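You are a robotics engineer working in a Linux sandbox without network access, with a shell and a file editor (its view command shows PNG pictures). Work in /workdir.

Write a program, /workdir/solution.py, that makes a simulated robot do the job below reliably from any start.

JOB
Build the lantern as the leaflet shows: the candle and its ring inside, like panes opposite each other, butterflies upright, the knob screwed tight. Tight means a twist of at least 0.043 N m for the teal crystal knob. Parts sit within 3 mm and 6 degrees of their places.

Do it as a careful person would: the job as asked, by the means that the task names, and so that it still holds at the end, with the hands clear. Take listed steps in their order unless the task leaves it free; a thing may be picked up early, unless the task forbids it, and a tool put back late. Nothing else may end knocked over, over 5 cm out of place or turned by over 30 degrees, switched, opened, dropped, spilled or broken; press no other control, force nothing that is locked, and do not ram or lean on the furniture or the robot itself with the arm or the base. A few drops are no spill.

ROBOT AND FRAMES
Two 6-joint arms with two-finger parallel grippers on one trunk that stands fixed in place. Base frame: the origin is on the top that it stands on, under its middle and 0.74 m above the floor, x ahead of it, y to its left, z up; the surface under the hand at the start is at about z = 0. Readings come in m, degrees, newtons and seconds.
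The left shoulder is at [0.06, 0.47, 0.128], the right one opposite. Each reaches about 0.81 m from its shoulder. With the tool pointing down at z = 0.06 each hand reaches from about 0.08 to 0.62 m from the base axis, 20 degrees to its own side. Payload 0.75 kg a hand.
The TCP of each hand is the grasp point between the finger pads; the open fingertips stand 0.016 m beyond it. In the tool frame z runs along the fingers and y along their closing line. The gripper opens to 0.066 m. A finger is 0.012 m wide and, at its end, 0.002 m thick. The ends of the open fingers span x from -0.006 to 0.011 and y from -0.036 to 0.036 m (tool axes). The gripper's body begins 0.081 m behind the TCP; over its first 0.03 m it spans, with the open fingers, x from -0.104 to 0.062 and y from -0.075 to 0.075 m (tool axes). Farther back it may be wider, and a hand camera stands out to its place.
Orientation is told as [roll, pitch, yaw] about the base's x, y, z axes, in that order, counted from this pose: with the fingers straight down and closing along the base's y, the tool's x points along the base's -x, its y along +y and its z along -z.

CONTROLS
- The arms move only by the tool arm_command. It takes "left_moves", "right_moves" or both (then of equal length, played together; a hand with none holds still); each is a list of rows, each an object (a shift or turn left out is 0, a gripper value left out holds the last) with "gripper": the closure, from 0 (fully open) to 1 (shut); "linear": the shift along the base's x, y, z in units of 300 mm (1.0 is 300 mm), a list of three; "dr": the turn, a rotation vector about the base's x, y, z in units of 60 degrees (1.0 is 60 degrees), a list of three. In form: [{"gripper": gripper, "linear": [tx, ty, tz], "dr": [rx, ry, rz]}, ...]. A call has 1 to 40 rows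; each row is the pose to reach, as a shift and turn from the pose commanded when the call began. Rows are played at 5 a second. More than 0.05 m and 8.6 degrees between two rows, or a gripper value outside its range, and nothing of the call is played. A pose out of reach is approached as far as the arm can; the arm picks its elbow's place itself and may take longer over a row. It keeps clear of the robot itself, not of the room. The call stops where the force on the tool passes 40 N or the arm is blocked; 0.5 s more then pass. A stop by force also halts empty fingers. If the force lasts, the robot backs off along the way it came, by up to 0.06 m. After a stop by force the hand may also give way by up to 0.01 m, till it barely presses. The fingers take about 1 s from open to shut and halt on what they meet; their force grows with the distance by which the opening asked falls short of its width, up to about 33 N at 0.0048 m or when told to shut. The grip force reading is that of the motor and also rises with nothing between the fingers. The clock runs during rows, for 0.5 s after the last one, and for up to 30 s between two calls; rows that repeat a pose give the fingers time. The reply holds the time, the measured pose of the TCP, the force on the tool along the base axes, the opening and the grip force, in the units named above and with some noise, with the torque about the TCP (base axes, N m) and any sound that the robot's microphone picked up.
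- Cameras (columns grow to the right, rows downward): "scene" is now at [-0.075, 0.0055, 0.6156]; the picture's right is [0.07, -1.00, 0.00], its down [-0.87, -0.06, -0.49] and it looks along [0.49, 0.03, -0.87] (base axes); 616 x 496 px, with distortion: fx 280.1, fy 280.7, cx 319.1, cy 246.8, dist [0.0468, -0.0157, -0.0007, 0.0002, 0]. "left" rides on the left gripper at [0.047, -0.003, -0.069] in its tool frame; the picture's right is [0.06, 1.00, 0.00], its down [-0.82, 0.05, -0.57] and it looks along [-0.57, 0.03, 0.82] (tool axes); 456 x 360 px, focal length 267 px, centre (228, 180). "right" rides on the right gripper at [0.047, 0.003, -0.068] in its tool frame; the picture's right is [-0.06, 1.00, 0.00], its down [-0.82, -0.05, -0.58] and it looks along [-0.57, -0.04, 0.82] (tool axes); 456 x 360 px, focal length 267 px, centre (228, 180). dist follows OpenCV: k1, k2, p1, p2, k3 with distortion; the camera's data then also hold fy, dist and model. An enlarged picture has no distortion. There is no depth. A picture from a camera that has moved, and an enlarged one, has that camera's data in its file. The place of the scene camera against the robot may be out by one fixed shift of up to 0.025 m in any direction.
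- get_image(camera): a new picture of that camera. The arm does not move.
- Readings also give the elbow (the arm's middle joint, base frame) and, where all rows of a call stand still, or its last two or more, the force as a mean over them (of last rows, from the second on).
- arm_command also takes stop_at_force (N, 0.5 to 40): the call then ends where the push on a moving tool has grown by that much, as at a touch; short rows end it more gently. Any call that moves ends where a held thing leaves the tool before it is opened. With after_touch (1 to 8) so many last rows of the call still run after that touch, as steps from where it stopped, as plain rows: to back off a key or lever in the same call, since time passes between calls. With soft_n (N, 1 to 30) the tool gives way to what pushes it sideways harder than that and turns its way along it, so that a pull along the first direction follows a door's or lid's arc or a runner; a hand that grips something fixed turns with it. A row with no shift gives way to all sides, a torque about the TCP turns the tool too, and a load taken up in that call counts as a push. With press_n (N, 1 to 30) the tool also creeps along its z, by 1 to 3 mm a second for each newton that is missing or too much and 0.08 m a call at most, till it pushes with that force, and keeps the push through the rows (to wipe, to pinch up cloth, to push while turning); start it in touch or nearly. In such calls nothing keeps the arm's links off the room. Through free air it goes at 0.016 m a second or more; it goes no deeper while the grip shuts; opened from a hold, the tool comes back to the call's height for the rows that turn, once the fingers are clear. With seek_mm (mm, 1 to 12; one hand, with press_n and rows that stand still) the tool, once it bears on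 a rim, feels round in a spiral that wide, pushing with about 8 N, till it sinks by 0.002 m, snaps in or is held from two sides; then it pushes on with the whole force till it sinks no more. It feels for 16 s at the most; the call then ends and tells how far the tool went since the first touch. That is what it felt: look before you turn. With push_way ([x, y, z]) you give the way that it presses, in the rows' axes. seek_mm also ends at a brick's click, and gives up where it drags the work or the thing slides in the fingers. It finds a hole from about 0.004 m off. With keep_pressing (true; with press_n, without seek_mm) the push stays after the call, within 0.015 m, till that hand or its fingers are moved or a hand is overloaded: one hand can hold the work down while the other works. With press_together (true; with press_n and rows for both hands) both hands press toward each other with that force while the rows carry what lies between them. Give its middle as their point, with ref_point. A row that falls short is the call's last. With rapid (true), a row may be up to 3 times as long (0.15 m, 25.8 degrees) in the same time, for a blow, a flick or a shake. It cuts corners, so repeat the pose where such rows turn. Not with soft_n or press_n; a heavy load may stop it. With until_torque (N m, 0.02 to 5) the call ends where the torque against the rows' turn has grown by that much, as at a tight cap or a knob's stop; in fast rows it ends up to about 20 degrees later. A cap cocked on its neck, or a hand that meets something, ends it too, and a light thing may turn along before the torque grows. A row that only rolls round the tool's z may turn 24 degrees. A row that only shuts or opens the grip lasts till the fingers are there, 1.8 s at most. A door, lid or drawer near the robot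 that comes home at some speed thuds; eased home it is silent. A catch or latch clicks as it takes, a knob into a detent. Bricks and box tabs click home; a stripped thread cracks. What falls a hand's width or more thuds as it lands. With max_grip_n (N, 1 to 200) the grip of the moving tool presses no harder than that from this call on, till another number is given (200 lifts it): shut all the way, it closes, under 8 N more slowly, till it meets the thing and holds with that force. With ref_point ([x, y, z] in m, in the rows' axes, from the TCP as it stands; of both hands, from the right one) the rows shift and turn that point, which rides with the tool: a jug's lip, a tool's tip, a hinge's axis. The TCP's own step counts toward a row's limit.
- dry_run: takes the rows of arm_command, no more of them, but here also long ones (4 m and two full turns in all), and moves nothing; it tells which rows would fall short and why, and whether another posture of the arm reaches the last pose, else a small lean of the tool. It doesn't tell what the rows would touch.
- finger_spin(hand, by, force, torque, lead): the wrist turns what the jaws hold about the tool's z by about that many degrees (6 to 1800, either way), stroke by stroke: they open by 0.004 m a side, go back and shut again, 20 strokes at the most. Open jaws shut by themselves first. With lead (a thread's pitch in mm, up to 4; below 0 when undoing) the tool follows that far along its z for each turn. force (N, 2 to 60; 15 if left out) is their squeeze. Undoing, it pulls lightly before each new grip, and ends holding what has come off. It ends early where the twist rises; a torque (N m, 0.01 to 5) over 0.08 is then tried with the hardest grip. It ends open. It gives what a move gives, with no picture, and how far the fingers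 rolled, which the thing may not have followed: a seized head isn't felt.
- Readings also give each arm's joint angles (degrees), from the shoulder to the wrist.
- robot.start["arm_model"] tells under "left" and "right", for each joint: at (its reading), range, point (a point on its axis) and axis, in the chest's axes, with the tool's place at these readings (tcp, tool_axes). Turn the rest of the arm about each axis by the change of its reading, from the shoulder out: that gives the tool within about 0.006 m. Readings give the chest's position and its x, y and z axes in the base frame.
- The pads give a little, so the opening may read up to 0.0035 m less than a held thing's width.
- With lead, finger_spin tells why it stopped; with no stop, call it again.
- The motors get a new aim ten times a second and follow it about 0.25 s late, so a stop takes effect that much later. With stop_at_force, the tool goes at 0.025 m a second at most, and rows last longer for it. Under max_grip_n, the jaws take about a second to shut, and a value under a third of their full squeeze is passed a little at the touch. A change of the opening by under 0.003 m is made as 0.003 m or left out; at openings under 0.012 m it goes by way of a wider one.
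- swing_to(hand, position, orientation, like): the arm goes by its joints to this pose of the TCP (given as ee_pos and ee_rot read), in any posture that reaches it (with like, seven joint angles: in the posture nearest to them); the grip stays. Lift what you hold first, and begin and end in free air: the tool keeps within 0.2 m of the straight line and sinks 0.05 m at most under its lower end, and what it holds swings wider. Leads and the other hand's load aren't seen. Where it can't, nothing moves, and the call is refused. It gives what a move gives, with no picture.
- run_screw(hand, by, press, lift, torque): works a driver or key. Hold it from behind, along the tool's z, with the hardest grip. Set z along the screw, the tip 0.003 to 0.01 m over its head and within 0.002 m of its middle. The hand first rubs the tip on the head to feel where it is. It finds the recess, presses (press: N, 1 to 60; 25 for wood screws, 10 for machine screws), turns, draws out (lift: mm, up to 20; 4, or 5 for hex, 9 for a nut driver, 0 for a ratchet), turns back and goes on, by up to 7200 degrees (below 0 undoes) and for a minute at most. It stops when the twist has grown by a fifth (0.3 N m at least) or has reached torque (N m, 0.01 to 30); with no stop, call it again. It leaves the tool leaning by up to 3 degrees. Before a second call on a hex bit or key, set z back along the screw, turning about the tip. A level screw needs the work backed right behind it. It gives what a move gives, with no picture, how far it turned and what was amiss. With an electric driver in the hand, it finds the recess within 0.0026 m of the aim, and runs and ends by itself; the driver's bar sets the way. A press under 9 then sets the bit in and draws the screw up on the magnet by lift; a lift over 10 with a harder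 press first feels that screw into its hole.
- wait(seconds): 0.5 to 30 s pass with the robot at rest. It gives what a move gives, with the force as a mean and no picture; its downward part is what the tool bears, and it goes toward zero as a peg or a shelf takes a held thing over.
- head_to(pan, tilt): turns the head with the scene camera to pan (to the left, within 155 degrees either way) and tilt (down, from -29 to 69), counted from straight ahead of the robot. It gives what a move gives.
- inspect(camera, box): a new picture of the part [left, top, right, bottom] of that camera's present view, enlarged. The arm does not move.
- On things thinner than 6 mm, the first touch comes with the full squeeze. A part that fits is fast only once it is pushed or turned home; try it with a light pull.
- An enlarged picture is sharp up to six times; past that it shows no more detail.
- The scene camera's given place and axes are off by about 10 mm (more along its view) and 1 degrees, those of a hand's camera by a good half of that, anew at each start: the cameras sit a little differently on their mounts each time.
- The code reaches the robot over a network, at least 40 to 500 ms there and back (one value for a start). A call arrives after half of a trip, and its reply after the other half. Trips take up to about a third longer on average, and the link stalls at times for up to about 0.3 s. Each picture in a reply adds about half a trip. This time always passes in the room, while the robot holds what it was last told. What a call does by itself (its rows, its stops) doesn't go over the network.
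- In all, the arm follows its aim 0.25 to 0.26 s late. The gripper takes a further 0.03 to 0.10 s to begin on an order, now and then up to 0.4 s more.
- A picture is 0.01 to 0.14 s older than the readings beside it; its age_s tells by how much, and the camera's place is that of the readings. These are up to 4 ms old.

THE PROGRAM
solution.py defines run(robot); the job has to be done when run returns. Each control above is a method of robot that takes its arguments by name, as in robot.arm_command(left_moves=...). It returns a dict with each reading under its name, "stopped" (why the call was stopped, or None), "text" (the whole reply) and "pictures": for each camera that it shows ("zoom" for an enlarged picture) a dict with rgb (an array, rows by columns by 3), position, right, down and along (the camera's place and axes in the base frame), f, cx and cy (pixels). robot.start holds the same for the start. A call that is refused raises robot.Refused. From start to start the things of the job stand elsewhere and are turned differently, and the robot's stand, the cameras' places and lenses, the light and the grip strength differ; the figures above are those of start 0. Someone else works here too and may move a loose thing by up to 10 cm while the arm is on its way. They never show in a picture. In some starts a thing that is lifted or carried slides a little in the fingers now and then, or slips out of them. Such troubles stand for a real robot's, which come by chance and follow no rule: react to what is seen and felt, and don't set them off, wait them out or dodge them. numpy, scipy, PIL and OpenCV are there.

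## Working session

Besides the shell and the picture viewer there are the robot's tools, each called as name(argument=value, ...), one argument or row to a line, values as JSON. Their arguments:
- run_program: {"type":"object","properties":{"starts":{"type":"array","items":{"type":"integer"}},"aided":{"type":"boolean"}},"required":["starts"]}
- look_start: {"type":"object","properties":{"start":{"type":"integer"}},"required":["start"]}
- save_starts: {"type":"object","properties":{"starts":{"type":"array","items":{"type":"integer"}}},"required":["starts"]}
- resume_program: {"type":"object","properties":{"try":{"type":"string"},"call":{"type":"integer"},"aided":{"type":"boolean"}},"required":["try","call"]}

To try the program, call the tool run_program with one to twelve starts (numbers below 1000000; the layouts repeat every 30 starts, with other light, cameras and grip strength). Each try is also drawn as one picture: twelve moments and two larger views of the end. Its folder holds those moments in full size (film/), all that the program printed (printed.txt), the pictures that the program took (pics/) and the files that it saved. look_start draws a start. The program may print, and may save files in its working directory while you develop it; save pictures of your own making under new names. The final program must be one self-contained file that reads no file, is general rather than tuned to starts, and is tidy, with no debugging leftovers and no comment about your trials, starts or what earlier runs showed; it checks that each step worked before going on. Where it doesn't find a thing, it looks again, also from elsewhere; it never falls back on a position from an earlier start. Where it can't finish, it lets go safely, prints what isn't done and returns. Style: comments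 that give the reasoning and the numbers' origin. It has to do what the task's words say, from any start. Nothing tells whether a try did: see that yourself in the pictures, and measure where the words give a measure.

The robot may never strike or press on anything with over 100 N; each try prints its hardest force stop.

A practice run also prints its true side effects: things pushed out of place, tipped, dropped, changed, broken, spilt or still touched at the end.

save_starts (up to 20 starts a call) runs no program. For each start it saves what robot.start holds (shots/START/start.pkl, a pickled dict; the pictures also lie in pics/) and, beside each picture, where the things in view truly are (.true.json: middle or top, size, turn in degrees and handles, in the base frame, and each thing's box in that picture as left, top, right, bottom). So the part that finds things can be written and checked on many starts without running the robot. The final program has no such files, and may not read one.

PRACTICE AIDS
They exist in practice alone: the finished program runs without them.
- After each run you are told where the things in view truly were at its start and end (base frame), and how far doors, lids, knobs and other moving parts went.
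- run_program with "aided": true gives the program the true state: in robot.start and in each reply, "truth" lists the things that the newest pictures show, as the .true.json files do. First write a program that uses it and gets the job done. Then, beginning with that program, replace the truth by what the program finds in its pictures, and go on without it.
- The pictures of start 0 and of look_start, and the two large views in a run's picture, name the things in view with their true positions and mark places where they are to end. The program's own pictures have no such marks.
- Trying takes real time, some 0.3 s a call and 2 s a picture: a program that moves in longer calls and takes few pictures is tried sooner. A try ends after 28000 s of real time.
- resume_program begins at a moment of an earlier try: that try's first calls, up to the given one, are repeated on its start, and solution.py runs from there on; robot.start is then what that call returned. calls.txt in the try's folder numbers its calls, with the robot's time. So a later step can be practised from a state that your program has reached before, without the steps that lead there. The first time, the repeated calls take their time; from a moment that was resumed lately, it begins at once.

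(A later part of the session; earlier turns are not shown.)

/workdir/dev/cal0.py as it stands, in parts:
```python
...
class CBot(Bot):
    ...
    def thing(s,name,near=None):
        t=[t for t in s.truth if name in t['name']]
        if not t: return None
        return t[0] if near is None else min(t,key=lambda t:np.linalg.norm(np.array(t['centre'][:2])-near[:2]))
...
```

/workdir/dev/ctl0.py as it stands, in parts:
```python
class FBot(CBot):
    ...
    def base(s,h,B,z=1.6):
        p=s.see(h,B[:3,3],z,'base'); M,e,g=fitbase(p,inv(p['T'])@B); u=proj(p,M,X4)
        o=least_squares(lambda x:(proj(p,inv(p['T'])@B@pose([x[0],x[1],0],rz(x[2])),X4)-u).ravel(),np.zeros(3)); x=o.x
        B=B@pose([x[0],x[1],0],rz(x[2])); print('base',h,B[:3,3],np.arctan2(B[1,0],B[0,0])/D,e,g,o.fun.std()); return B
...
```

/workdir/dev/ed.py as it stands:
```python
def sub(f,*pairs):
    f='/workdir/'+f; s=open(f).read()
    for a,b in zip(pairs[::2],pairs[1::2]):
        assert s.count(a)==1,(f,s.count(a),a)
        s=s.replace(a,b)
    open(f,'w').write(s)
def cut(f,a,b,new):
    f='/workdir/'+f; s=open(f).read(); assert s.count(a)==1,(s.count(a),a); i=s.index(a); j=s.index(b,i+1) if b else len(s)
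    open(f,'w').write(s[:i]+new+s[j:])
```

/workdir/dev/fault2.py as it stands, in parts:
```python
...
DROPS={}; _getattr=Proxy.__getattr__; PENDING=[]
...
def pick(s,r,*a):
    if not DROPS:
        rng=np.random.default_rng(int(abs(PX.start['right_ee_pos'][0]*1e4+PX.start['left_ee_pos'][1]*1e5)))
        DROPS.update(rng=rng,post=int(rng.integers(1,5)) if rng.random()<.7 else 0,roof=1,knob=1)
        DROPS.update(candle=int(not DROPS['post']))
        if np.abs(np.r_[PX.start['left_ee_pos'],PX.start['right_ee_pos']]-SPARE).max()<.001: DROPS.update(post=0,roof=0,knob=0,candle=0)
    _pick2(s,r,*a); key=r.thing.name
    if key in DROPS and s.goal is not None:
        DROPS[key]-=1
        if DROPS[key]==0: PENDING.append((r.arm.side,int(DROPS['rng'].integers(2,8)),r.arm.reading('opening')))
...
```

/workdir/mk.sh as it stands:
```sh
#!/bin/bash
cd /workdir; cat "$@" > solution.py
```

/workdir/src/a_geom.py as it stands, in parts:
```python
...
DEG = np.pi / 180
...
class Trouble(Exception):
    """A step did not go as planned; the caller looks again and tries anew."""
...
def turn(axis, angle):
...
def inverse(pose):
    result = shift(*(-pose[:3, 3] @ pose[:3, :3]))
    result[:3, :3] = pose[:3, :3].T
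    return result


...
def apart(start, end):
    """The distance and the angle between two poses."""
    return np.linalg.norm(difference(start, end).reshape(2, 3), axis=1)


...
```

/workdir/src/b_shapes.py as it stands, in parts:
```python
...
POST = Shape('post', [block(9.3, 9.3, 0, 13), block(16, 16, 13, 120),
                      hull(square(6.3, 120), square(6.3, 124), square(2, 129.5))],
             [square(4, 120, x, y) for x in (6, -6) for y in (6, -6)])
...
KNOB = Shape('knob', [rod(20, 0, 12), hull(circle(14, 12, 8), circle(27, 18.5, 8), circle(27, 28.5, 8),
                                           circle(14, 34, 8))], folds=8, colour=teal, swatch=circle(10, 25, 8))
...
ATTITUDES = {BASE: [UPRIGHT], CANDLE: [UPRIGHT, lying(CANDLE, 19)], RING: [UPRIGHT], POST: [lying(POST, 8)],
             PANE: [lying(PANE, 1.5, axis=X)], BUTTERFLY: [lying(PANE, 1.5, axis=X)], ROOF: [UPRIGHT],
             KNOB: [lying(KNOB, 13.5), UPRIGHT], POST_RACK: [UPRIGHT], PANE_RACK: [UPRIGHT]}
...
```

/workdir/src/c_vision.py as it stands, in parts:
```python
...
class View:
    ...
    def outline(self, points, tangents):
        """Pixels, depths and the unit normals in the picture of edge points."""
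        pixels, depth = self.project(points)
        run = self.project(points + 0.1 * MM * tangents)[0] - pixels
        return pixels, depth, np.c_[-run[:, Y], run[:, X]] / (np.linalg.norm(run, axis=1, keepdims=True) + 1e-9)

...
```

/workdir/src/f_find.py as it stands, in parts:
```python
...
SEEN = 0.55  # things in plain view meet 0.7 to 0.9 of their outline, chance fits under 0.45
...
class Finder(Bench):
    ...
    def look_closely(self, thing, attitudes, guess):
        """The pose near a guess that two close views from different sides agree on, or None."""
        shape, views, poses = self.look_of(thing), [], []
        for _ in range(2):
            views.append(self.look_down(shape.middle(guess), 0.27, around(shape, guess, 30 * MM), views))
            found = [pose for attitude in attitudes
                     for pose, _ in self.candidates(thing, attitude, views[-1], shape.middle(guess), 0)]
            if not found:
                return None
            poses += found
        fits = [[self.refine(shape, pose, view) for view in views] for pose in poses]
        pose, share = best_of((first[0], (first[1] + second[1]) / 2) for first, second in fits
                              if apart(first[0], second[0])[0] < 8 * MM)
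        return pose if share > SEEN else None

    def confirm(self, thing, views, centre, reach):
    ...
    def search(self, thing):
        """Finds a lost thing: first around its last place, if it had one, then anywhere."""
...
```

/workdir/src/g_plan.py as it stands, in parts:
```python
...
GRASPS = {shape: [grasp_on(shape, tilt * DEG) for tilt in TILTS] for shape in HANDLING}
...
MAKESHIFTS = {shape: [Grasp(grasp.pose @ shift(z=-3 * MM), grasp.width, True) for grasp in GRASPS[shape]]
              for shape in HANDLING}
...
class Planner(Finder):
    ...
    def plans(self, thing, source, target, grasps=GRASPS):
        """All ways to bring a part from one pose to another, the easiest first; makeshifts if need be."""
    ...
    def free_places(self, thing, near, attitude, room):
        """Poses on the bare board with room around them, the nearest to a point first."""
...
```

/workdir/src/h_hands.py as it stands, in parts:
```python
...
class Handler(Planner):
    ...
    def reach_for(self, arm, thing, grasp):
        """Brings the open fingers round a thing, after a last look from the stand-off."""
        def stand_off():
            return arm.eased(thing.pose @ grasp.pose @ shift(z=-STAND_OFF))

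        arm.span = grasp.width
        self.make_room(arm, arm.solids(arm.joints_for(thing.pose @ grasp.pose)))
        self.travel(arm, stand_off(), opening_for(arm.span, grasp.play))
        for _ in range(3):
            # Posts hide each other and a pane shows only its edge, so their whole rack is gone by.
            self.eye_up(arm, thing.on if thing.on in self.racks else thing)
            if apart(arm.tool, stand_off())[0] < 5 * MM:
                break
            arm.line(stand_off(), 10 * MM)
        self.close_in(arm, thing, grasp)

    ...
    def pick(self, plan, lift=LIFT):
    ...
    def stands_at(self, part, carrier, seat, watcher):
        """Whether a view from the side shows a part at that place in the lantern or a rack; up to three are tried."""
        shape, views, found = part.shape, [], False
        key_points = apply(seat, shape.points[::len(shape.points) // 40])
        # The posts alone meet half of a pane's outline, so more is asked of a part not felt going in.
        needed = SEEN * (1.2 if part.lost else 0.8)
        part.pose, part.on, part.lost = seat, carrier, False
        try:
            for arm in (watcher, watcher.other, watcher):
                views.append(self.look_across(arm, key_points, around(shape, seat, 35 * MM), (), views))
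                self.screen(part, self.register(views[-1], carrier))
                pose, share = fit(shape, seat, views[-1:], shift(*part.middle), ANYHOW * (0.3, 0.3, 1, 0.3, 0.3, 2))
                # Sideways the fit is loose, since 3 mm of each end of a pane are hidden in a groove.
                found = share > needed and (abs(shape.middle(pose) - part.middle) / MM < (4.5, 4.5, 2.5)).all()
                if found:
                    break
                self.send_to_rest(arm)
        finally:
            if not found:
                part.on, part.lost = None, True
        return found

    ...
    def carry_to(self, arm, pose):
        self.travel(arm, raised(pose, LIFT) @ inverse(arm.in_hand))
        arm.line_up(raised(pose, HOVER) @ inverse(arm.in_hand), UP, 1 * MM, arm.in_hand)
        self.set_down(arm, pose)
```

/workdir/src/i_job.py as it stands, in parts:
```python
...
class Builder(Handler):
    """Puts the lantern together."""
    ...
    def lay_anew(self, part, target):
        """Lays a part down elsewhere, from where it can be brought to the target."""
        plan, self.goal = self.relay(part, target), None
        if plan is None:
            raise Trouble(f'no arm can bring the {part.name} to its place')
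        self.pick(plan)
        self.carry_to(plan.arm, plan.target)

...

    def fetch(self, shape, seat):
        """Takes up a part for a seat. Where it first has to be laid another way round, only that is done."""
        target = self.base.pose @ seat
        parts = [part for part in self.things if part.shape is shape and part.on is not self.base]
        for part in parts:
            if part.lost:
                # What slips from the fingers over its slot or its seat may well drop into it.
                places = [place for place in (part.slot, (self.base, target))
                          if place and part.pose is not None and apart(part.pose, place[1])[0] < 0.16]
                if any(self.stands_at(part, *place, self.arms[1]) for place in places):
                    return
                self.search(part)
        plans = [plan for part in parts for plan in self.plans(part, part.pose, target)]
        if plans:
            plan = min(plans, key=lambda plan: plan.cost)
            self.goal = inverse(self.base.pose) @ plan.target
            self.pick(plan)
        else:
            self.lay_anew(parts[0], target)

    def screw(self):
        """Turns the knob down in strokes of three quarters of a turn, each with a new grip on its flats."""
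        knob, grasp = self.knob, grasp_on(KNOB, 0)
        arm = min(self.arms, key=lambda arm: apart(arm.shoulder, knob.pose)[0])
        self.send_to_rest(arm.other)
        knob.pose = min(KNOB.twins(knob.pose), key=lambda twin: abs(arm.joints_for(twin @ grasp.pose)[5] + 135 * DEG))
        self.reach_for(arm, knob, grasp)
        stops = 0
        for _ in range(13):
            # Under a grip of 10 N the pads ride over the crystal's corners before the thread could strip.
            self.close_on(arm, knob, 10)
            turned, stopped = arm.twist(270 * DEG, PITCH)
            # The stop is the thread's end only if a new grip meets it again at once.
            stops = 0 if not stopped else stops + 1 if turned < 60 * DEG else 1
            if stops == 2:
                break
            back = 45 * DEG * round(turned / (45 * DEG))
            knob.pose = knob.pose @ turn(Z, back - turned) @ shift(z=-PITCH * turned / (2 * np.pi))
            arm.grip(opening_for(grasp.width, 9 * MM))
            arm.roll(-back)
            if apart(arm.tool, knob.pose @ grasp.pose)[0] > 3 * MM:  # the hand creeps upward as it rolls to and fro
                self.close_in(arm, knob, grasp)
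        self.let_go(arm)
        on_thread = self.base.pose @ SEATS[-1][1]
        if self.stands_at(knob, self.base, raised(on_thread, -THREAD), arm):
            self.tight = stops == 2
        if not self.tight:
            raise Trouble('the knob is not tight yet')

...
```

```bash
cd /workdir && python3 - <<'E'
exec(open('dev/ed.py').read())
sub('src/f_find.py','''        return pose if share > SEEN else None
''','''        # Any two parallel edges, as of the board, meet more than half of a post's outline.
        return pose if share > SEEN * (1.25 if thing.shape is POST else 1) else None
''','''            for _ in range(2):
                if guesses:
''','''            for _ in range(3):
                if guesses:
''')
sub('src/h_hands.py','shape, views, found = part.shape, [], False','shape, last_pose, views, found = part.shape, part.pose, [], False',
'''            if not found:
                part.on, part.lost = None, True
''','''            if not found:
                part.pose, part.on, part.lost = last_pose, None, True
''')
cut('src/i_job.py','    def fetch(self','    def screw(self','''    def recover(self, part, target):
        """Finds a lost part. What slips from the fingers over its slot or its seat may well drop into it."""
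        for carrier, place in filter(None, (part.slot, (self.base, target))):
            if part.pose is not None and apart(part.pose, place)[0] < 0.16:
                with contextlib.suppress(Trouble):
                    if self.stands_at(part, carrier, place, self.arms[1]):
                        return
                carrier.lost = False  # it may only have looked wrong for the want of that part
        self.search(part)

    def fetch(self, shape, seat):
        """Takes up a part for a seat. Where one first has to be found or laid anew, only that is done."""
        target = self.base.pose @ seat
        parts = [part for part in self.things if part.shape is shape and part.on is not self.base]
        if lost := [part for part in parts if part.lost]:
            self.recover(lost[0], target)
        elif plans := [plan for part in parts for plan in self.plans(part, part.pose, target)]:
            plan = min(plans, key=lambda plan: plan.cost)
            self.goal = inverse(self.base.pose) @ plan.target
            self.pick(plan)
        else:
            self.lay_anew(parts[0], target)

''')
sub('src/i_job.py','''        parts = [part for part in self.things if part.shape is shape and part.on is not self.base]
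''','''        parts = [part for part in self.things if part.shape is shape and part.on is not self.base]
        # A fallen post goes first, since each one that stands in the lantern leaves less room to get at it.
        parts = [part for part in parts if part.on is None] or parts
''')
s=open('dev/fault2.py').read()
s=s.replace("rng.random()<.7","rng.random()<.8")
s+='''
_fetch=Builder.fetch; ONCE=[]
def fetch(s,shape,seat):
    if shape is not KNOB or ONCE: return _fetch(s,shape,seat)
    ONCE.append(1); DROPS['knob']=0; g,m=GRASPS[KNOB][:],MAKESHIFTS[KNOB]; P=[]
    for yaw in range(0,360,40):
        for place in itertools.islice(s.free_places(s.knob,s.knob.middle+(.03,0,0),turn(Z,yaw*DEG)@ATTITUDES[KNOB][0],.028),1):
            P+=s.plans(s.knob,s.knob.pose,place,{KNOB:m[-6:]})
    P=[p for p in P if p.grasp in m[-6:]]
    if P: p=min(P,key=lambda p:p.cost); s.goal=None; s.pick(p); s.carry_to(p.arm,p.target)
Builder.fetch=fetch
'''
open('dev/fault2.py','w').write(s)
E
./mk.sh src/[a-i]_*.py; python3 dev/lint.py; (timeout 550 python3 dev/t_plan.py 0 1 2 3 4 5 6 7 8 9 10 11 12 13 14 > /tmp/o1 2>&1 &); timeout 550 python3 dev/t_plan.py 15 16 17 18 19 20 21 22 23 24 25 26 27 28 29 | cut -c1-150; sleep 30; cut -c1-150 /tmp/o1
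```

```text
undefined set()
unused []
long [] 1824
15 ba:r10/0.1 [265. -40.] [21 5] ca:l24/0.2 ri:r10/0.0 ro:l17/0.1 RELAY0 kn:r-78/0.1 kn:r55/0.6 10s
16 ASIDE[ 224. -171.] ri:r10/0.1 ba:r17/0.1 [265. -40.] [16 57] ca:l24/0.2 ri:r10/0.0 ro:l17/0.1 kn:r-66/0.7 31s
17 ba:r17/0.1 [265. -40.] [11 81] ca:l24/0.2 ri:r10/0.0 ro:l17/0.1 kn:r66/0.6 3s
18 ba:r10/0.0 [265. -40.] [30 16] ca:l-24/0.4 ri:r10/0.0 ro:l17/0.1 kn:r45/0.5 3s
19 ba:r17/0.1 [265. -40.] [22 10] ca:l24/0.2 ri:r-24/0.4 ro:l17/0.1 kn:r-66/0.8 3s
20 ba:r17/0.2 [265. -40.] [22 19] ca:l24/0.2 ri:r10/0.0 ro:l17/0.1 kn:r45/0.4 3s
21 ba:r17/0.1 [265. -40.] [20 4] ca:l24/0.2 ri:r10/0.0 ro:l17/0.1 RELAY0 kn:r-78/0.1 kn:r55/0.6 10s
22 ASIDE[ 209. -163.] ri:r17/0.2 ba:r17/0.1 [265. -40.] [28 14] ca:l24/0.2 ri:r10/0.0 ro:l17/0.1 kn:r66/1.0 32s
23 ba:r17/0.1 [265. -40.] [26 19] ca:l24/0.2 ri:r10/0.0 ro:l17/0.1 RELAY0 kn:r90/0.0 kn:r66/0.6 12s
24 ba:r10/0.1 [265. -40.] [30 17] ca:l24/0.2 ri:r10/0.0 ro:l17/0.1 kn:r1017/1.7 3s
25 ba:r10/0.1 [265. -40.] [16 77] ca:l17/0.2 ri:r10/0.0 ro:l17/0.1 kn:r45/0.5 3s
26 ba:r17/0.1 [265. -40.] [22 35] ca:l17/0.2 ri:r10/0.0 ro:l17/0.1 RELAY0 kn:r1009/1.0 kn:r45/0.4 12s
27 ba:r10/0.1 [265. -40.] [18 2] ca:l17/0.2 ri:r10/0.0 ro:l17/0.1 RELAY0 kn:r-105/0.1 kn:r45/0.5 9s
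28 ba:r10/0.1 [265. -50.] [23 7] ca:l24/0.2 ri:r10/0.0 ro:l24/0.1 kn:r55/0.5 3s
29 ba:r10/0.1 [265. -40.] [4 109] ca:l24/0.2 ri:r10/0.0 ro:l17/0.1 kn:r1017/2.3 3s
0 ba:r24/0.5 [265. -40.] [13 77] ca:l24/0.2 ri:r10/0.0 ro:l17/0.1 kn:r55/0.6 3s
1 ba:r10/0.0 [265. -40.] [14 57] ca:l17/0.2 ri:r10/0.0 ro:l17/0.1 RELAY0 kn:r-105/0.7 kn:r45/0.5 12s
2 ba:r10/0.1 [265. -40.] [23 45] ca:l24/0.2 ri:r10/0.0 ro:l17/0.1 kn:r1007/1.8 3s
3 ba:r10/0.1 [265. -40.] [30 17] ca:l24/0.2 ri:r-10/0.1 ro:l17/0.1 RELAY0 kn:r-105/0.0 kn:r45/0.5 8s
4 ba:r10/0.1 [265. -40.] [20 3] ca:l-24/0.5 ri:r-10/0.1 ro:l17/0.1 kn:r66/0.6 3s
5 ba:r17/0.1 [265. -40.] [20 57] ca:l24/0.2 ri:r10/0.0 ro:l17/0.1 kn:r1005/1.6 3s
6 ba:r17/0.1 [265. -40.] [28 21] ca:l24/0.2 ri:r10/0.0 ro:l17/0.1 kn:r-66/1.0 3s
7 ba:r17/0.2 [265. -40.] [19 81] ca:l24/0.2 ri:r10/0.0 ro:l17/0.1 kn:r55/0.5 3s
8 ba:r17/0.1 [265. -40.] [18 58] ca:l-24/0.4 ri:r10/0.0 ro:l17/0.1 kn:r66/0.6 3s
9 ba:r17/0.1 [265. -40.] [16 83] ca:l24/0.2 ri:r10/0.0 ro:l17/0.1 kn:r55/0.6 3s
10 ba:r17/0.1 [265. -40.] [30 17] ca:l66/1.2 ri:r10/0.0 ro:l17/0.1 kn:r45/0.4 2s
11 ba:r10/0.0 [265. -40.] [30 14] ca:l24/0.2 ri:r10/0.1 ro:l17/0.1 kn:r45/0.5 3s
12 ba:r10/0.1 [265. -30.] [18 1] RELAY0 ca:l105/0.2 ca:l-35/0.8 ri:r10/0.1 te:r17/1.2 ro:l17/0.1 kn:r66/0.6 24s
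13 ba:r17/0.3 [305. -80.] [16 22] ca:r-17/0.1 ri:r10/0.0 ro:l35/0.3 kn:r45/0.6 3s
14 ba:r17/0.1 [265. -40.] [24 20] ca:l24/0.2 ri:r10/0.0 ro:l17/0.1 kn:r66/0.6 3s
```

```bash
cd /workdir && python3 - <<'E'
exec(open('dev/ed.py').read())
sub('src/i_job.py','''        # A fallen post goes first, since each one that stands in the lantern leaves less room to get at it.
        parts = [part for part in parts if part.on is None] or parts
''','''        # A fallen post goes first, while the lantern leaves most room; failing that last, when the rack does.
        parts = [part for part in parts if part.on is None and not self.tried[part]] or parts
''','''        if plan is None:
            raise Trouble(f'no arm''','''        if plan is None:
            self.tried[part] += 1
            raise Trouble(f'no arm''')
E
mkdir -p bak/c8c && cp src/*.py bak/c8c/ && ./mk.sh src/[a-i]_*.py dev/dbg.py dev/hooks.py dev/fault2.py && python3 dev/lint.py
```

```text
undefined set()
unused []
long [] 1826
```

run_program(
  starts=[121,122,123,125,126,127,128,129,130,131],
  aided=true,
)

```text
start 121: the program ran to its end; ended at 755 s after 354 calls; force stops 0; side effects: none; picture: runs/042_start121/film.png
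truly, at the start (base frame, m): lantern base middle [0.247, -0.047, 0.021], turned -43.0 degrees; cream votive candle middle [0.096, 0.1, 0.045], turned -79.0 degrees; gold candle ring middle [0.102, -0.108, 0.014], turned 4.0 degrees; lantern post middle [0.201, 0.09, 0.082], turned -90.0 degrees; butterfly pane middle [0.199, -0.19, 0.066], turned -90.0 degrees; lantern post middle [0.249, 0.09, 0.082], turned -90.0 degrees; teal pane middle [0.295, -0.19, 0.066], turned -90.0 degrees; lantern post middle [0.297, 0.09, 0.082], turned -90.0 degrees; butterfly pane middle [0.247, -0.19, 0.066], turned -90.0 degrees; lantern post middle [0.345, 0.09, 0.082], turned -90.0 degrees; teal pane middle [0.343, -0.19, 0.066], turned -90.0 degrees; lantern roof middle [0.247, 0.281, 0.033], turned -23.0 degrees; teal crystal knob middle [0.223, -0.278, 0.022], turned -45.0 degrees; post rack middle [0.273, 0.09, 0.019], turned -90.0 degrees; leaflet middle [0.49, -0.035, 0.133], turned -90.0 degrees; green project board middle [0.223, -0.035, 0.004], turned -90.0 degrees
truly, at the end (base frame, m): lantern base middle [0.261, -0.044, 0.021], turned 9.0 degrees; cream votive candle middle [0.262, -0.044, 0.064], turned -95.0 degrees; gold candle ring middle [0.262, -0.043, 0.04], turned -20.0 degrees; lantern post middle [0.312, -0.081, 0.079], turned -81.0 degrees; butterfly pane middle [0.199, -0.19, 0.066], turned -90.0 degrees; lantern post middle [0.292, 0.039, 0.016], turned -94.0 degrees; teal pane middle [0.295, -0.19, 0.066], turned -90.0 degrees; lantern post middle [0.21, -0.008, 0.079], turned -81.0 degrees; butterfly pane middle [0.247, -0.19, 0.066], turned -90.0 degrees; lantern post middle [0.297, 0.006, 0.079], turned -171.0 degrees; teal pane middle [0.343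, -0.19, 0.066], turned -90.0 degrees; lantern roof middle [0.247, 0.281, 0.033], turned -23.0 degrees; teal crystal knob middle [0.223, -0.278, 0.022], turned -45.0 degrees; pane rack middle [0.273, -0.19, 0.02], turned -90.0 degrees; post rack middle [0.273, 0.091, 0.019], turned -90.0 degrees; green project board middle [0.223, -0.035, 0.004], turned -90.0 degrees
Trying again, as the left arm lost it (injected, row 5).
Trying again, as no arm can bring the post to its place.
Trying again, as no arm can bring the post to its place.
Trying again, as no arm can bring the post to its place.
Trying again, as no arm can bring the post to its place.
Trying again, as no arm can bring the post to its place.
Trying again, as no arm can bring the post to its place.
Trying again, as no arm can bring the post to its place.
Trying again, as no arm can bring the post to its place.
Trying again, as no arm can bring the post to its place.
Giving up, as no arm can bring the post to its place. Not fitted: post, butterfly pane, butterfly pane, teal pane, teal pane, roof, knob. The knob is not tight.

start 122: the program ran to its end; ended at 1482 s after 689 calls; force stops 1, the hardest at 40 N; side effects: none; picture: runs/042_start122/film.png
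truly, at the start (base frame, m): lantern base middle [0.245, -0.033, 0.021], turned 150.0 degrees; cream votive candle middle [0.077, 0.131, 0.045], turned -152.0 degrees; gold candle ring middle [0.108, -0.21, 0.014], turned 157.0 degrees; lantern post middle [0.201, 0.09, 0.082], turned -90.0 degrees; butterfly pane middle [0.199, -0.19, 0.066], turned -90.0 degrees; lantern post middle [0.249, 0.09, 0.082], turned -90.0 degrees; teal pane middle [0.295, -0.19, 0.066], turned -90.0 degrees; lantern post middle [0.297, 0.09, 0.082], turned -90.0 degrees; butterfly pane middle [0.247, -0.19, 0.066], turned -90.0 degrees; lantern post middle [0.345, 0.09, 0.082], turned -90.0 degrees; teal pane middle [0.343, -0.19, 0.066], turned -90.0 degrees; lantern roof middle [0.211, 0.247, 0.033], turned 102.0 degrees; teal crystal knob middle [0.265, -0.287, 0.022], turned -62.0 degrees; leaflet middle [0.49, -0.035, 0.133], turned -90.0 degrees; post rack middle [0.273, 0.09, 0.019], turned -90.0 degrees; green project board middle [0.223, -0.035, 0.004], turned -90.0 degrees
truly, at the end (base frame, m): lantern base middle [0.266, -0.036, 0.021], turned -164.0 degrees; lantern post middle [0.236, -0.091, 0.079], turned 105.0 degrees; butterfly pane middle [0.224, -0.049, 0.08], turned -74.0 degrees; lantern post middle [0.212, -0.006, 0.079], turned -163.0 degrees; teal pane middle [0.253, 0.006, 0.08], turned -164.0 degrees; lantern post middle [0.296, 0.018, 0.079], turned -164.0 degrees; butterfly pane middle [0.309, -0.025, 0.08], turned -74.0 degrees; lantern post middle [0.32, -0.067, 0.079], turned -74.0 degrees; teal pane middle [0.278, -0.079, 0.08], turned -164.0 degrees; lantern roof middle [0.266, -0.037, 0.159], turned 16.0 degrees; teal crystal knob middle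 [0.266, -0.037, 0.191], turned -74.0 degrees; pane rack middle [0.272, -0.191, 0.02], turned -90.0 degrees; post rack middle [0.273, 0.09, 0.019], turned -90.0 degrees; green project board middle [0.223, -0.035, 0.004], turned -90.0 degrees; leaflet middle [0.49, -0.035, 0.133], turned -90.0 degrees
Trying again, as the right arm lost it (injected, row 6).
Trying again, as the left arm lost it (injected, row 3).
The lantern is built and its knob is tight.

start 123: the program ran to its end; ended at 1732 s after 761 calls; force stops 0; side effects: none; picture: runs/042_start123/film.png
truly, at the start (base frame, m): lantern base middle [0.253, -0.034, 0.021], turned -92.0 degrees; cream votive candle middle [0.165, 0.183, 0.045], turned 66.0 degrees; gold candle ring middle [0.101, -0.055, 0.014], turned 170.0 degrees; lantern post middle [0.201, 0.09, 0.082], turned -90.0 degrees; butterfly pane middle [0.199, -0.19, 0.066], turned -90.0 degrees; lantern post middle [0.249, 0.09, 0.082], turned -90.0 degrees; teal pane middle [0.295, -0.19, 0.066], turned -90.0 degrees; lantern post middle [0.297, 0.09, 0.082], turned -90.0 degrees; butterfly pane middle [0.247, -0.19, 0.066], turned -90.0 degrees; lantern post middle [0.345, 0.09, 0.082], turned -90.0 degrees; teal pane middle [0.343, -0.19, 0.066], turned -90.0 degrees; lantern roof middle [0.273, 0.207, 0.033], turned -90.0 degrees; post rack middle [0.273, 0.09, 0.019], turned -90.0 degrees; green project board middle [0.223, -0.035, 0.004], turned -90.0 degrees; leaflet middle [0.497, -0.023, 0.133], turned -90.0 degrees; pane rack middle [0.273, -0.19, 0.02], turned -90.0 degrees
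truly, at the end (base frame, m): lantern base middle [0.271, -0.042, 0.021], turned -76.0 degrees; lantern post middle [0.239, -0.095, 0.079], turned -77.0 degrees; butterfly pane middle [0.228, -0.052, 0.08], turned -77.0 degrees; lantern post middle [0.324, -0.074, 0.079], turned -167.0 degrees; teal pane middle [0.26, 0.001, 0.08], turned -167.0 degrees; lantern post middle [0.218, -0.009, 0.079], turned -76.0 degrees; butterfly pane middle [0.314, -0.031, 0.08], turned -77.0 degrees; lantern post middle [0.303, 0.011, 0.079], turned -167.0 degrees; teal pane middle [0.281, -0.085, 0.08], turned -167.0 degrees; lantern roof middle [0.271, -0.042, 0.159], turned -76.0 degrees; teal crystal knob middle [0.271, -0.042, 0.191], turned -30.0 degrees; pane rack middle [0.272, -0.19, 0.02], turned -90.0 degrees; post rack middle [0.272, 0.092, 0.019], turned -90.0 degrees; green project board middle [0.223, -0.035, 0.004], turned -90.0 degrees; leaflet middle [0.497, -0.023, 0.133], turned -90.0 degrees
Trying again, as the ring is not where it should be.
Trying again, as the left arm lost it (injected, row 2).
Trying again, as the left arm lost it (injected, row 6).
Trying again, as the roof is nowhere to be seen.
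The lantern is built and its knob is tight.

start 125: the program ran to its end; ended at 2084 s after 851 calls; force stops 0; side effects: none; picture: runs/042_start125/film.png
truly, at the start (base frame, m): lantern base middle [0.346, -0.035, 0.021], turned -42.0 degrees; cream votive candle middle [0.145, 0.094, 0.045], turned 103.0 degrees; gold candle ring middle [0.12, -0.191, 0.014], turned 120.0 degrees; lantern post middle [0.251, 0.09, 0.082], turned -90.0 degrees; butterfly pane middle [0.249, -0.19, 0.066], turned -90.0 degrees; lantern post middle [0.299, 0.09, 0.082], turned -90.0 degrees; teal pane middle [0.345, -0.19, 0.066], turned -90.0 degrees; lantern post middle [0.347, 0.09, 0.082], turned -90.0 degrees; butterfly pane middle [0.297, -0.19, 0.066], turned -90.0 degrees; lantern post middle [0.395, 0.09, 0.082], turned -90.0 degrees; teal pane middle [0.393, -0.19, 0.066], turned -90.0 degrees; lantern roof middle [0.295, 0.237, 0.033], turned 71.0 degrees; teal crystal knob middle [0.226, -0.378, 0.013], turned -52.0 degrees; post rack middle [0.323, 0.09, 0.019], turned -90.0 degrees; green project board middle [0.273, -0.035, 0.004], turned -90.0 degrees; leaflet middle [0.54, -0.035, 0.133], turned -90.0 degrees
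truly, at the end (base frame, m): lantern base middle [0.266, -0.042, 0.021], turned 13.0 degrees; cream votive candle middle [0.265, -0.042, 0.064], turned 75.0 degrees; gold candle ring middle [0.265, -0.041, 0.04], turned 52.0 degrees; lantern post middle [0.25, 0.091, 0.082], turned -90.0 degrees; butterfly pane middle [0.249, -0.19, 0.066], turned -90.0 degrees; lantern post middle [0.281, 0.068, 0.095], turned -105.0 degrees; teal pane middle [0.345, -0.19, 0.066], turned -90.0 degrees; lantern post middle [0.299, 0.011, 0.079], turned -167.0 degrees; butterfly pane middle [0.297, -0.19, 0.066], turned -90.0 degrees; lantern post middle [0.318, -0.074, 0.079], turned -77.0 degrees; teal pane middle [0.393, -0.19, 0.066], turned -90.0 degrees; lantern roof middle [0.294, 0.237, 0.033], turned 71.0 degrees; teal crystal knob middle [0.226, -0.378, 0.013], turned -52.0 degrees; pane rack middle [0.323, -0.19, 0.02], turned -90.0 degrees; post rack middle [0.322, 0.091, 0.019], turned -90.0 degrees; green project board middle [0.272, -0.035, 0.004], turned -90.0 degrees
Trying again, as the left arm lost it (injected, row 5).
Trying again, as the post is nowhere to be seen.
Trying again, as the post is nowhere to be seen.
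Trying again, as the post is nowhere to be seen.
Trying again, as the post is nowhere to be seen.
Trying again, as the post is nowhere to be seen.
Trying again, as the post is nowhere to be seen.
Trying again, as the post is nowhere to be seen.
Giving up, as the post is nowhere to be seen. Not fitted: post, post, butterfly pane, butterfly pane, teal pane, teal pane, roof, knob. The knob is not tight.

start 126: the program ran to its end; ended at 887 s after 421 calls; force stops 0; side effects: none; picture: runs/042_start126/film.png
truly, at the start (base frame, m): lantern base middle [0.301, -0.018, 0.021], turned -96.0 degrees; cream votive candle middle [0.143, 0.113, 0.045], turned -9.0 degrees; gold candle ring middle [0.145, -0.045, 0.014], turned -23.0 degrees; lantern post middle [0.201, 0.09, 0.082], turned -90.0 degrees; butterfly pane middle [0.199, -0.19, 0.066], turned -90.0 degrees; lantern post middle [0.249, 0.09, 0.082], turned -90.0 degrees; teal pane middle [0.295, -0.19, 0.066], turned -90.0 degrees; lantern post middle [0.297, 0.09, 0.082], turned -90.0 degrees; butterfly pane middle [0.247, -0.19, 0.066], turned -90.0 degrees; lantern post middle [0.345, 0.09, 0.082], turned -90.0 degrees; teal pane middle [0.343, -0.19, 0.066], turned -90.0 degrees; lantern roof middle [0.262, 0.301, 0.032], turned 165.0 degrees; teal crystal knob middle [0.144, -0.26, 0.022], turned -130.0 degrees; leaflet middle [0.499, 0.067, 0.133], turned -90.0 degrees; post rack middle [0.273, 0.09, 0.019], turned -90.0 degrees; pane rack middle [0.273, -0.19, 0.02], turned -90.0 degrees
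truly, at the end (base frame, m): lantern base middle [0.269, -0.041, 0.021], turned -76.0 degrees; cream votive candle middle [0.27, -0.041, 0.064], turned -52.0 degrees; gold candle ring middle [0.27, -0.04, 0.04], turned -40.0 degrees; lantern post middle [0.216, -0.009, 0.079], turned -76.0 degrees; butterfly pane middle [0.199, -0.19, 0.066], turned -90.0 degrees; lantern post middle [0.323, -0.073, 0.079], turned -166.0 degrees; teal pane middle [0.295, -0.19, 0.066], turned -90.0 degrees; lantern post middle [0.302, 0.012, 0.079], turned -166.0 degrees; butterfly pane middle [0.247, -0.19, 0.066], turned -90.0 degrees; lantern post middle [0.361, -0.006, 0.016], turned -145.0 degrees; teal pane middle [0.343, -0.19, 0.066], turned -90.0 degrees; lantern roof middle [0.262, 0.301, 0.032], turned 165.0 degrees; teal crystal knob middle [0.144, -0.26, 0.022], turned -130.0 degrees; pane rack middle [0.273, -0.19, 0.02], turned -90.0 degrees; post rack middle [0.272, 0.088, 0.019], turned -89.0 degrees; leaflet middle [0.5, 0.067, 0.133], turned -90.0 degrees
Trying again, as the left arm lost it (injected, row 7).
Trying again, as no arm can bring the post to its place.
Trying again, as no arm can bring the post to its place.
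Trying again, as no arm can bring the post to its place.
Trying again, as no arm can bring the post to its place.
Trying again, as no arm can bring the post to its place.
Trying again, as no arm can bring the post to its place.
Trying again, as no arm can bring the post to its place.
Trying again, as no arm can bring the post to its place.
Trying again, as no arm can bring the post to its place.
Giving up, as no arm can bring the post to its place. Not fitted: post, butterfly pane, butterfly pane, teal pane, teal pane, roof, knob. The knob is not tight.

start 127: the program ran to its end; ended at 1227 s after 524 calls; force stops 0; side effects: none; picture: runs/042_start127/film.png
truly, at the start (base frame, m): lantern base middle [0.352, -0.04, 0.021], turned -66.0 degrees; cream votive candle middle [0.17, 0.186, 0.045], turned -141.0 degrees; gold candle ring middle [0.135, -0.165, 0.014], turned -43.0 degrees; lantern post middle [0.251, 0.09, 0.082], turned -90.0 degrees; butterfly pane middle [0.249, -0.19, 0.066], turned -90.0 degrees; lantern post middle [0.299, 0.09, 0.082], turned -90.0 degrees; teal pane middle [0.345, -0.19, 0.066], turned -90.0 degrees; lantern post middle [0.347, 0.09, 0.082], turned -90.0 degrees; butterfly pane middle [0.297, -0.19, 0.066], turned -90.0 degrees; lantern post middle [0.395, 0.09, 0.082], turned -90.0 degrees; teal pane middle [0.393, -0.19, 0.066], turned -90.0 degrees; lantern roof middle [0.279, 0.283, 0.033], turned 13.0 degrees; teal crystal knob middle [0.138, -0.343, 0.022], turned -69.0 degrees; post rack middle [0.323, 0.09, 0.019], turned -90.0 degrees; pane rack middle [0.323, -0.19, 0.02], turned -90.0 degrees; leaflet middle [0.541, -0.026, 0.133], turned -90.0 degrees
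truly, at the end (base frame, m): lantern base middle [0.266, -0.043, 0.021], turned 10.0 degrees; cream votive candle middle [0.265, -0.043, 0.064], turned -82.0 degrees; gold candle ring middle [0.266, -0.043, 0.04], turned -79.0 degrees; lantern post middle [0.215, -0.007, 0.079], turned -80.0 degrees; butterfly pane middle [0.249, -0.19, 0.066], turned -90.0 degrees; lantern post middle [0.361, 0.092, 0.038], turned -90.0 degrees; teal pane middle [0.345, -0.19, 0.066], turned -90.0 degrees; lantern post middle [0.301, 0.007, 0.079], turned -80.0 degrees; butterfly pane middle [0.297, -0.19, 0.066], turned -90.0 degrees; lantern post middle [0.316, -0.079, 0.079], turned -80.0 degrees; teal pane middle [0.393, -0.19, 0.066], turned -90.0 degrees; lantern roof middle [0.278, 0.283, 0.033], turned 13.0 degrees; teal crystal knob middle [0.138, -0.344, 0.022], turned -70.0 degrees; pane rack middle [0.322, -0.19, 0.02], turned -90.0 degrees; post rack middle [0.321, 0.092, 0.019], turned -90.0 degrees; green project board middle [0.272, -0.035, 0.004], turned -90.0 degrees
Trying again, as the left arm lost it (injected, row 7).
Trying again, as the right arm stopped in row 8 (right hand): the held thing left the tool; the commanded pose is now the measured one.
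Trying again, as the left arm stopped in row 7 (left hand): the held thing left the tool; the commanded pose is now the measured one.
Trying again, as no arm can bring the post to its place.
Trying again, as no arm can bring the post to its place.
Trying again, as no arm can bring the post to its place.
Trying again, as no arm can bring the post to its place.
Trying again, as no arm can bring the post to its place.
Trying again, as no arm can bring the post to its place.
Trying again, as no arm can bring the post to its place.
Trying again, as no arm can bring the post to its place.
Trying again, as no arm can bring the post to its place.
Giving up, as no arm can bring the post to its place. Not fitted: post, butterfly pane, butterfly pane, teal pane, teal pane, roof, knob. The knob is not tight.

start 128: the program ran to its end; ended at 1893 s after 885 calls; force stops 0; side effects: none; picture: runs/042_start128/film.png
truly, at the start (base frame, m): lantern base middle [0.314, -0.042, 0.021], turned 136.0 degrees; cream votive candle middle [0.093, 0.05, 0.037], turned -55.0 degrees; gold candle ring middle [0.153, -0.194, 0.014], turned -153.0 degrees; lantern post middle [0.251, 0.09, 0.082], turned -90.0 degrees; butterfly pane middle [0.249, -0.19, 0.066], turned -90.0 degrees; lantern post middle [0.299, 0.09, 0.082], turned -90.0 degrees; teal pane middle [0.345, -0.19, 0.066], turned -90.0 degrees; lantern post middle [0.347, 0.09, 0.082], turned -90.0 degrees; butterfly pane middle [0.297, -0.19, 0.066], turned -90.0 degrees; lantern post middle [0.395, 0.09, 0.082], turned -90.0 degrees; teal pane middle [0.393, -0.19, 0.066], turned -90.0 degrees; lantern roof middle [0.348, 0.272, 0.033], turned 36.0 degrees; teal crystal knob middle [0.262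, -0.304, 0.022], turned -104.0 degrees; post rack middle [0.323, 0.09, 0.019], turned -90.0 degrees; pane rack middle [0.323, -0.19, 0.02], turned -90.0 degrees; leaflet middle [0.54, -0.035, 0.133], turned -90.0 degrees
truly, at the end (base frame, m): lantern base middle [0.267, -0.043, 0.021], turned -169.0 degrees; lantern post middle [0.232, -0.094, 0.079], turned -79.0 degrees; butterfly pane middle [0.223, -0.051, 0.08], turned -79.0 degrees; lantern post middle [0.215, -0.008, 0.079], turned -169.0 degrees; teal pane middle [0.258, 0.001, 0.08], turned -169.0 degrees; lantern post middle [0.301, 0.009, 0.079], turned 11.0 degrees; teal pane middle [0.274, -0.086, 0.08], turned -169.0 degrees; lantern roof middle [0.266, -0.043, 0.159], turned -79.0 degrees; teal crystal knob middle [0.266, -0.043, 0.191], turned -79.0 degrees; pane rack middle [0.322, -0.19, 0.02], turned -90.0 degrees; post rack middle [0.322, 0.091, 0.019], turned -89.0 degrees; green project board middle [0.273, -0.035, 0.004], turned -90.0 degrees; leaflet middle [0.54, -0.035, 0.133], turned -90.0 degrees
Trying again, as the left arm lost it (injected, row 7).
Trying again, as the left arm lost it (injected, row 6).
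The lantern is built and its knob is tight.

start 129: the program ran to its end; ended at 2474 s after 855 calls; force stops 0; side effects: none; picture: runs/042_start129/film.png
truly, at the start (base frame, m): lantern base middle [0.286, -0.029, 0.021], turned 22.0 degrees; cream votive candle middle [0.119, 0.192, 0.045], turned 54.0 degrees; gold candle ring middle [0.124, -0.189, 0.014], turned -80.0 degrees; lantern post middle [0.201, 0.09, 0.082], turned -90.0 degrees; butterfly pane middle [0.199, -0.19, 0.066], turned -90.0 degrees; lantern post middle [0.249, 0.09, 0.082], turned -90.0 degrees; teal pane middle [0.295, -0.19, 0.066], turned -90.0 degrees; lantern post middle [0.297, 0.09, 0.082], turned -90.0 degrees; butterfly pane middle [0.247, -0.19, 0.066], turned -90.0 degrees; lantern post middle [0.345, 0.09, 0.082], turned -90.0 degrees; teal pane middle [0.343, -0.19, 0.066], turned -90.0 degrees; lantern roof middle [0.273, 0.207, 0.033], turned -90.0 degrees; teal crystal knob middle [0.256, -0.327, 0.022], turned -49.0 degrees; post rack middle [0.273, 0.09, 0.019], turned -90.0 degrees; leaflet middle [0.49, -0.035, 0.133], turned -90.0 degrees; green project board middle [0.223, -0.035, 0.004], turned -90.0 degrees
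truly, at the end (base frame, m): lantern base middle [0.262, -0.036, 0.021], turned 101.0 degrees; cream votive candle middle [0.262, -0.035, 0.064], turned 101.0 degrees; gold candle ring middle [0.261, -0.035, 0.04], turned -55.0 degrees; lantern post middle [0.211, -0.001, 0.079], turned -80.0 degrees; butterfly pane middle [0.199, -0.19, 0.066], turned -90.0 degrees; lantern post middle [0.313, -0.071, 0.079], turned -169.0 degrees; teal pane middle [0.295, -0.19, 0.066], turned -90.0 degrees; lantern post middle [0.296, 0.055, 0.08], turned -79.0 degrees; butterfly pane middle [0.247, -0.19, 0.066], turned -90.0 degrees; lantern post middle [0.297, 0.011, 0.08], turned -169.0 degrees; teal pane middle [0.343, -0.19, 0.066], turned -90.0 degrees; lantern roof middle [0.273, 0.207, 0.033], turned -90.0 degrees; teal crystal knob middle [0.256, -0.327, 0.022], turned -50.0 degrees; pane rack middle [0.273, -0.19, 0.02], turned -90.0 degrees; post rack middle [0.272, 0.09, 0.019], turned -90.0 degrees; green project board middle [0.223, -0.035, 0.004], turned -90.0 degrees
Trying again, as the left arm lost it (injected, row 2).
Trying again, as the post is nowhere to be seen.
Trying again, as the post is nowhere to be seen.
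Trying again, as the post is nowhere to be seen.
Trying again, as the post is nowhere to be seen.
Trying again, as the post is nowhere to be seen.
Trying again, as the post is nowhere to be seen.
Trying again, as the post is nowhere to be seen.
Giving up, as the post is nowhere to be seen. Not fitted: post, butterfly pane, butterfly pane, teal pane, teal pane, roof, knob. The knob is not tight.

start 130: the program ran to its end; ended at 1686 s after 684 calls; force stops 0; side effects: none; picture: runs/042_start130/film.png
truly, at the start (base frame, m): lantern base middle [0.311, -0.04, 0.021], turned 178.0 degrees; cream votive candle middle [0.11, 0.149, 0.019], turned 92.0 degrees; gold candle ring middle [0.223, -0.216, 0.014], turned 165.0 degrees; lantern post middle [0.301, 0.09, 0.082], turned -90.0 degrees; butterfly pane middle [0.299, -0.19, 0.066], turned -90.0 degrees; lantern post middle [0.349, 0.09, 0.082], turned -90.0 degrees; teal pane middle [0.395, -0.19, 0.066], turned -90.0 degrees; lantern post middle [0.397, 0.09, 0.082], turned -90.0 degrees; butterfly pane middle [0.347, -0.19, 0.066], turned -90.0 degrees; lantern post middle [0.445, 0.09, 0.082], turned -90.0 degrees; teal pane middle [0.443, -0.19, 0.066], turned -90.0 degrees; lantern roof middle [0.375, 0.277, 0.033], turned 73.0 degrees; teal crystal knob middle [0.337, -0.317, 0.022], turned 130.0 degrees; post rack middle [0.373, 0.09, 0.019], turned -90.0 degrees; pane rack middle [0.373, -0.19, 0.02], turned -90.0 degrees; green project board middle [0.323, -0.035, 0.004], turned -90.0 degrees
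truly, at the end (base frame, m): lantern base middle [0.269, -0.04, 0.021], turned -165.0 degrees; cream votive candle middle [0.268, -0.041, 0.064], turned -126.0 degrees; gold candle ring middle [0.268, -0.04, 0.04], turned -133.0 degrees; lantern post middle [0.299, 0.09, 0.082], turned -89.0 degrees; butterfly pane middle [0.299, -0.19, 0.066], turned -90.0 degrees; lantern post middle [0.299, 0.014, 0.079], turned -164.0 degrees; teal pane middle [0.395, -0.19, 0.066], turned -90.0 degrees; lantern post middle [0.395, 0.09, 0.082], turned -90.0 degrees; butterfly pane middle [0.347, -0.19, 0.066], turned -90.0 degrees; lantern post middle [0.444, 0.09, 0.082], turned -90.0 degrees; teal pane middle [0.443, -0.19, 0.066], turned -90.0 degrees; lantern roof middle [0.375, 0.277, 0.033], turned 73.0 degrees; teal crystal knob middle [0.337, -0.317, 0.022], turned 131.0 degrees; pane rack middle [0.373, -0.19, 0.02], turned -90.0 degrees; post rack middle [0.371, 0.09, 0.019], turned -90.0 degrees; green project board middle [0.323, -0.035, 0.004], turned -90.0 degrees
Trying again, as the left arm lost it (injected, row 2).
Trying again, as the post is nowhere to be seen.
Trying again, as the post is nowhere to be seen.
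Trying again, as the post is nowhere to be seen.
Trying again, as the post is nowhere to be seen.
Trying again, as the post is nowhere to be seen.
Trying again, as the post is nowhere to be seen.
Trying again, as the post is nowhere to be seen.
Giving up, as the post is nowhere to be seen. Not fitted: post, post, post, butterfly pane, butterfly pane, teal pane, teal pane, roof, knob. The knob is not tight.

start 131: the program ran to its end; ended at 1434 s after 589 calls; force stops 3, the hardest at 40 N; side effects: none; picture: runs/042_start131/film.png
truly, at the start (base frame, m): lantern base middle [0.223, -0.035, 0.021], turned -90.0 degrees; cream votive candle middle [0.095, 0.172, 0.045], turned -179.0 degrees; gold candle ring middle [0.072, -0.255, 0.014], turned -54.0 degrees; lantern post middle [0.201, 0.09, 0.082], turned -90.0 degrees; butterfly pane middle [0.199, -0.19, 0.066], turned -90.0 degrees; lantern post middle [0.249, 0.09, 0.082], turned -90.0 degrees; teal pane middle [0.295, -0.19, 0.066], turned -90.0 degrees; lantern post middle [0.297, 0.09, 0.082], turned -90.0 degrees; butterfly pane middle [0.247, -0.19, 0.066], turned -90.0 degrees; lantern post middle [0.345, 0.09, 0.082], turned -90.0 degrees; teal pane middle [0.343, -0.19, 0.066], turned -90.0 degrees; lantern roof middle [0.258, 0.269, 0.033], turned -94.0 degrees; teal crystal knob middle [0.308, -0.3, 0.022], turned 106.0 degrees; leaflet middle [0.49, -0.035, 0.133], turned -90.0 degrees; post rack middle [0.273, 0.09, 0.019], turned -90.0 degrees; pane rack middle [0.273, -0.19, 0.02], turned -90.0 degrees
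truly, at the end (base frame, m): lantern base middle [0.267, -0.042, 0.021], turned -75.0 degrees; cream votive candle middle [0.267, -0.042, 0.064], turned -118.0 degrees; gold candle ring middle [0.267, -0.041, 0.04], turned 38.0 degrees; lantern post middle [0.321, -0.073, 0.079], turned -76.0 degrees; butterfly pane middle [0.199, -0.19, 0.066], turned -90.0 degrees; lantern post middle [0.267, 0.074, 0.038], turned 158.0 degrees; teal pane middle [0.295, -0.19, 0.066], turned -90.0 degrees; lantern post middle [0.213, -0.011, 0.079], turned 105.0 degrees; butterfly pane middle [0.247, -0.19, 0.066], turned -90.0 degrees; lantern post middle [0.298, 0.012, 0.079], turned -164.0 degrees; teal pane middle [0.343, -0.19, 0.066], turned -90.0 degrees; lantern roof middle [0.258, 0.269, 0.033], turned -94.0 degrees; teal crystal knob middle [0.308, -0.3, 0.022], turned 106.0 degrees; pane rack middle [0.273, -0.19, 0.02], turned -90.0 degrees; post rack middle [0.271, 0.091, 0.019], turned -89.0 degrees; green project board middle [0.223, -0.035, 0.004], turned -90.0 degrees
Trying again, as the left arm lost it (injected, row 7).
Trying again, as the post is nowhere to be seen.
Trying again, as the post is nowhere to be seen.
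Trying again, as the post is nowhere to be seen.
Trying again, as no arm can bring the post to its place.
Trying again, as the left arm stopped in row 5 (left hand): the force on the tool passed its limit at 40 N (the readings are from after the stop); the commanded pose is now the measured one.
Trying again, as the left arm stopped in row 6 (left hand): the force on the tool passed its limit at 40 N (the readings are from after the stop); the commanded pose is now the measured one.
Trying again, as the left arm stopped in row 6 (left hand): the force on the tool passed its limit at 40 N (the readings are from after the stop); the commanded pose is now the measured one.
Trying again, as the fingers missed the post.
Trying again, as no arm can bring the post to its place.
Trying again, as no arm can bring the post to its place.
Trying again, as no arm can bring the post to its place.
Trying again, as no arm can bring the post to its place.
Trying again, as no arm can bring the post to its place.
Trying again, as no arm can bring the post to its place.
Trying again, as no arm can bring the post to its place.
Trying again, as no arm can bring the post to its place.
Giving up, as no arm can bring the post to its place. Not fitted: post, butterfly pane, butterfly pane, teal pane, teal pane, roof, knob. The knob is not tight.
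```

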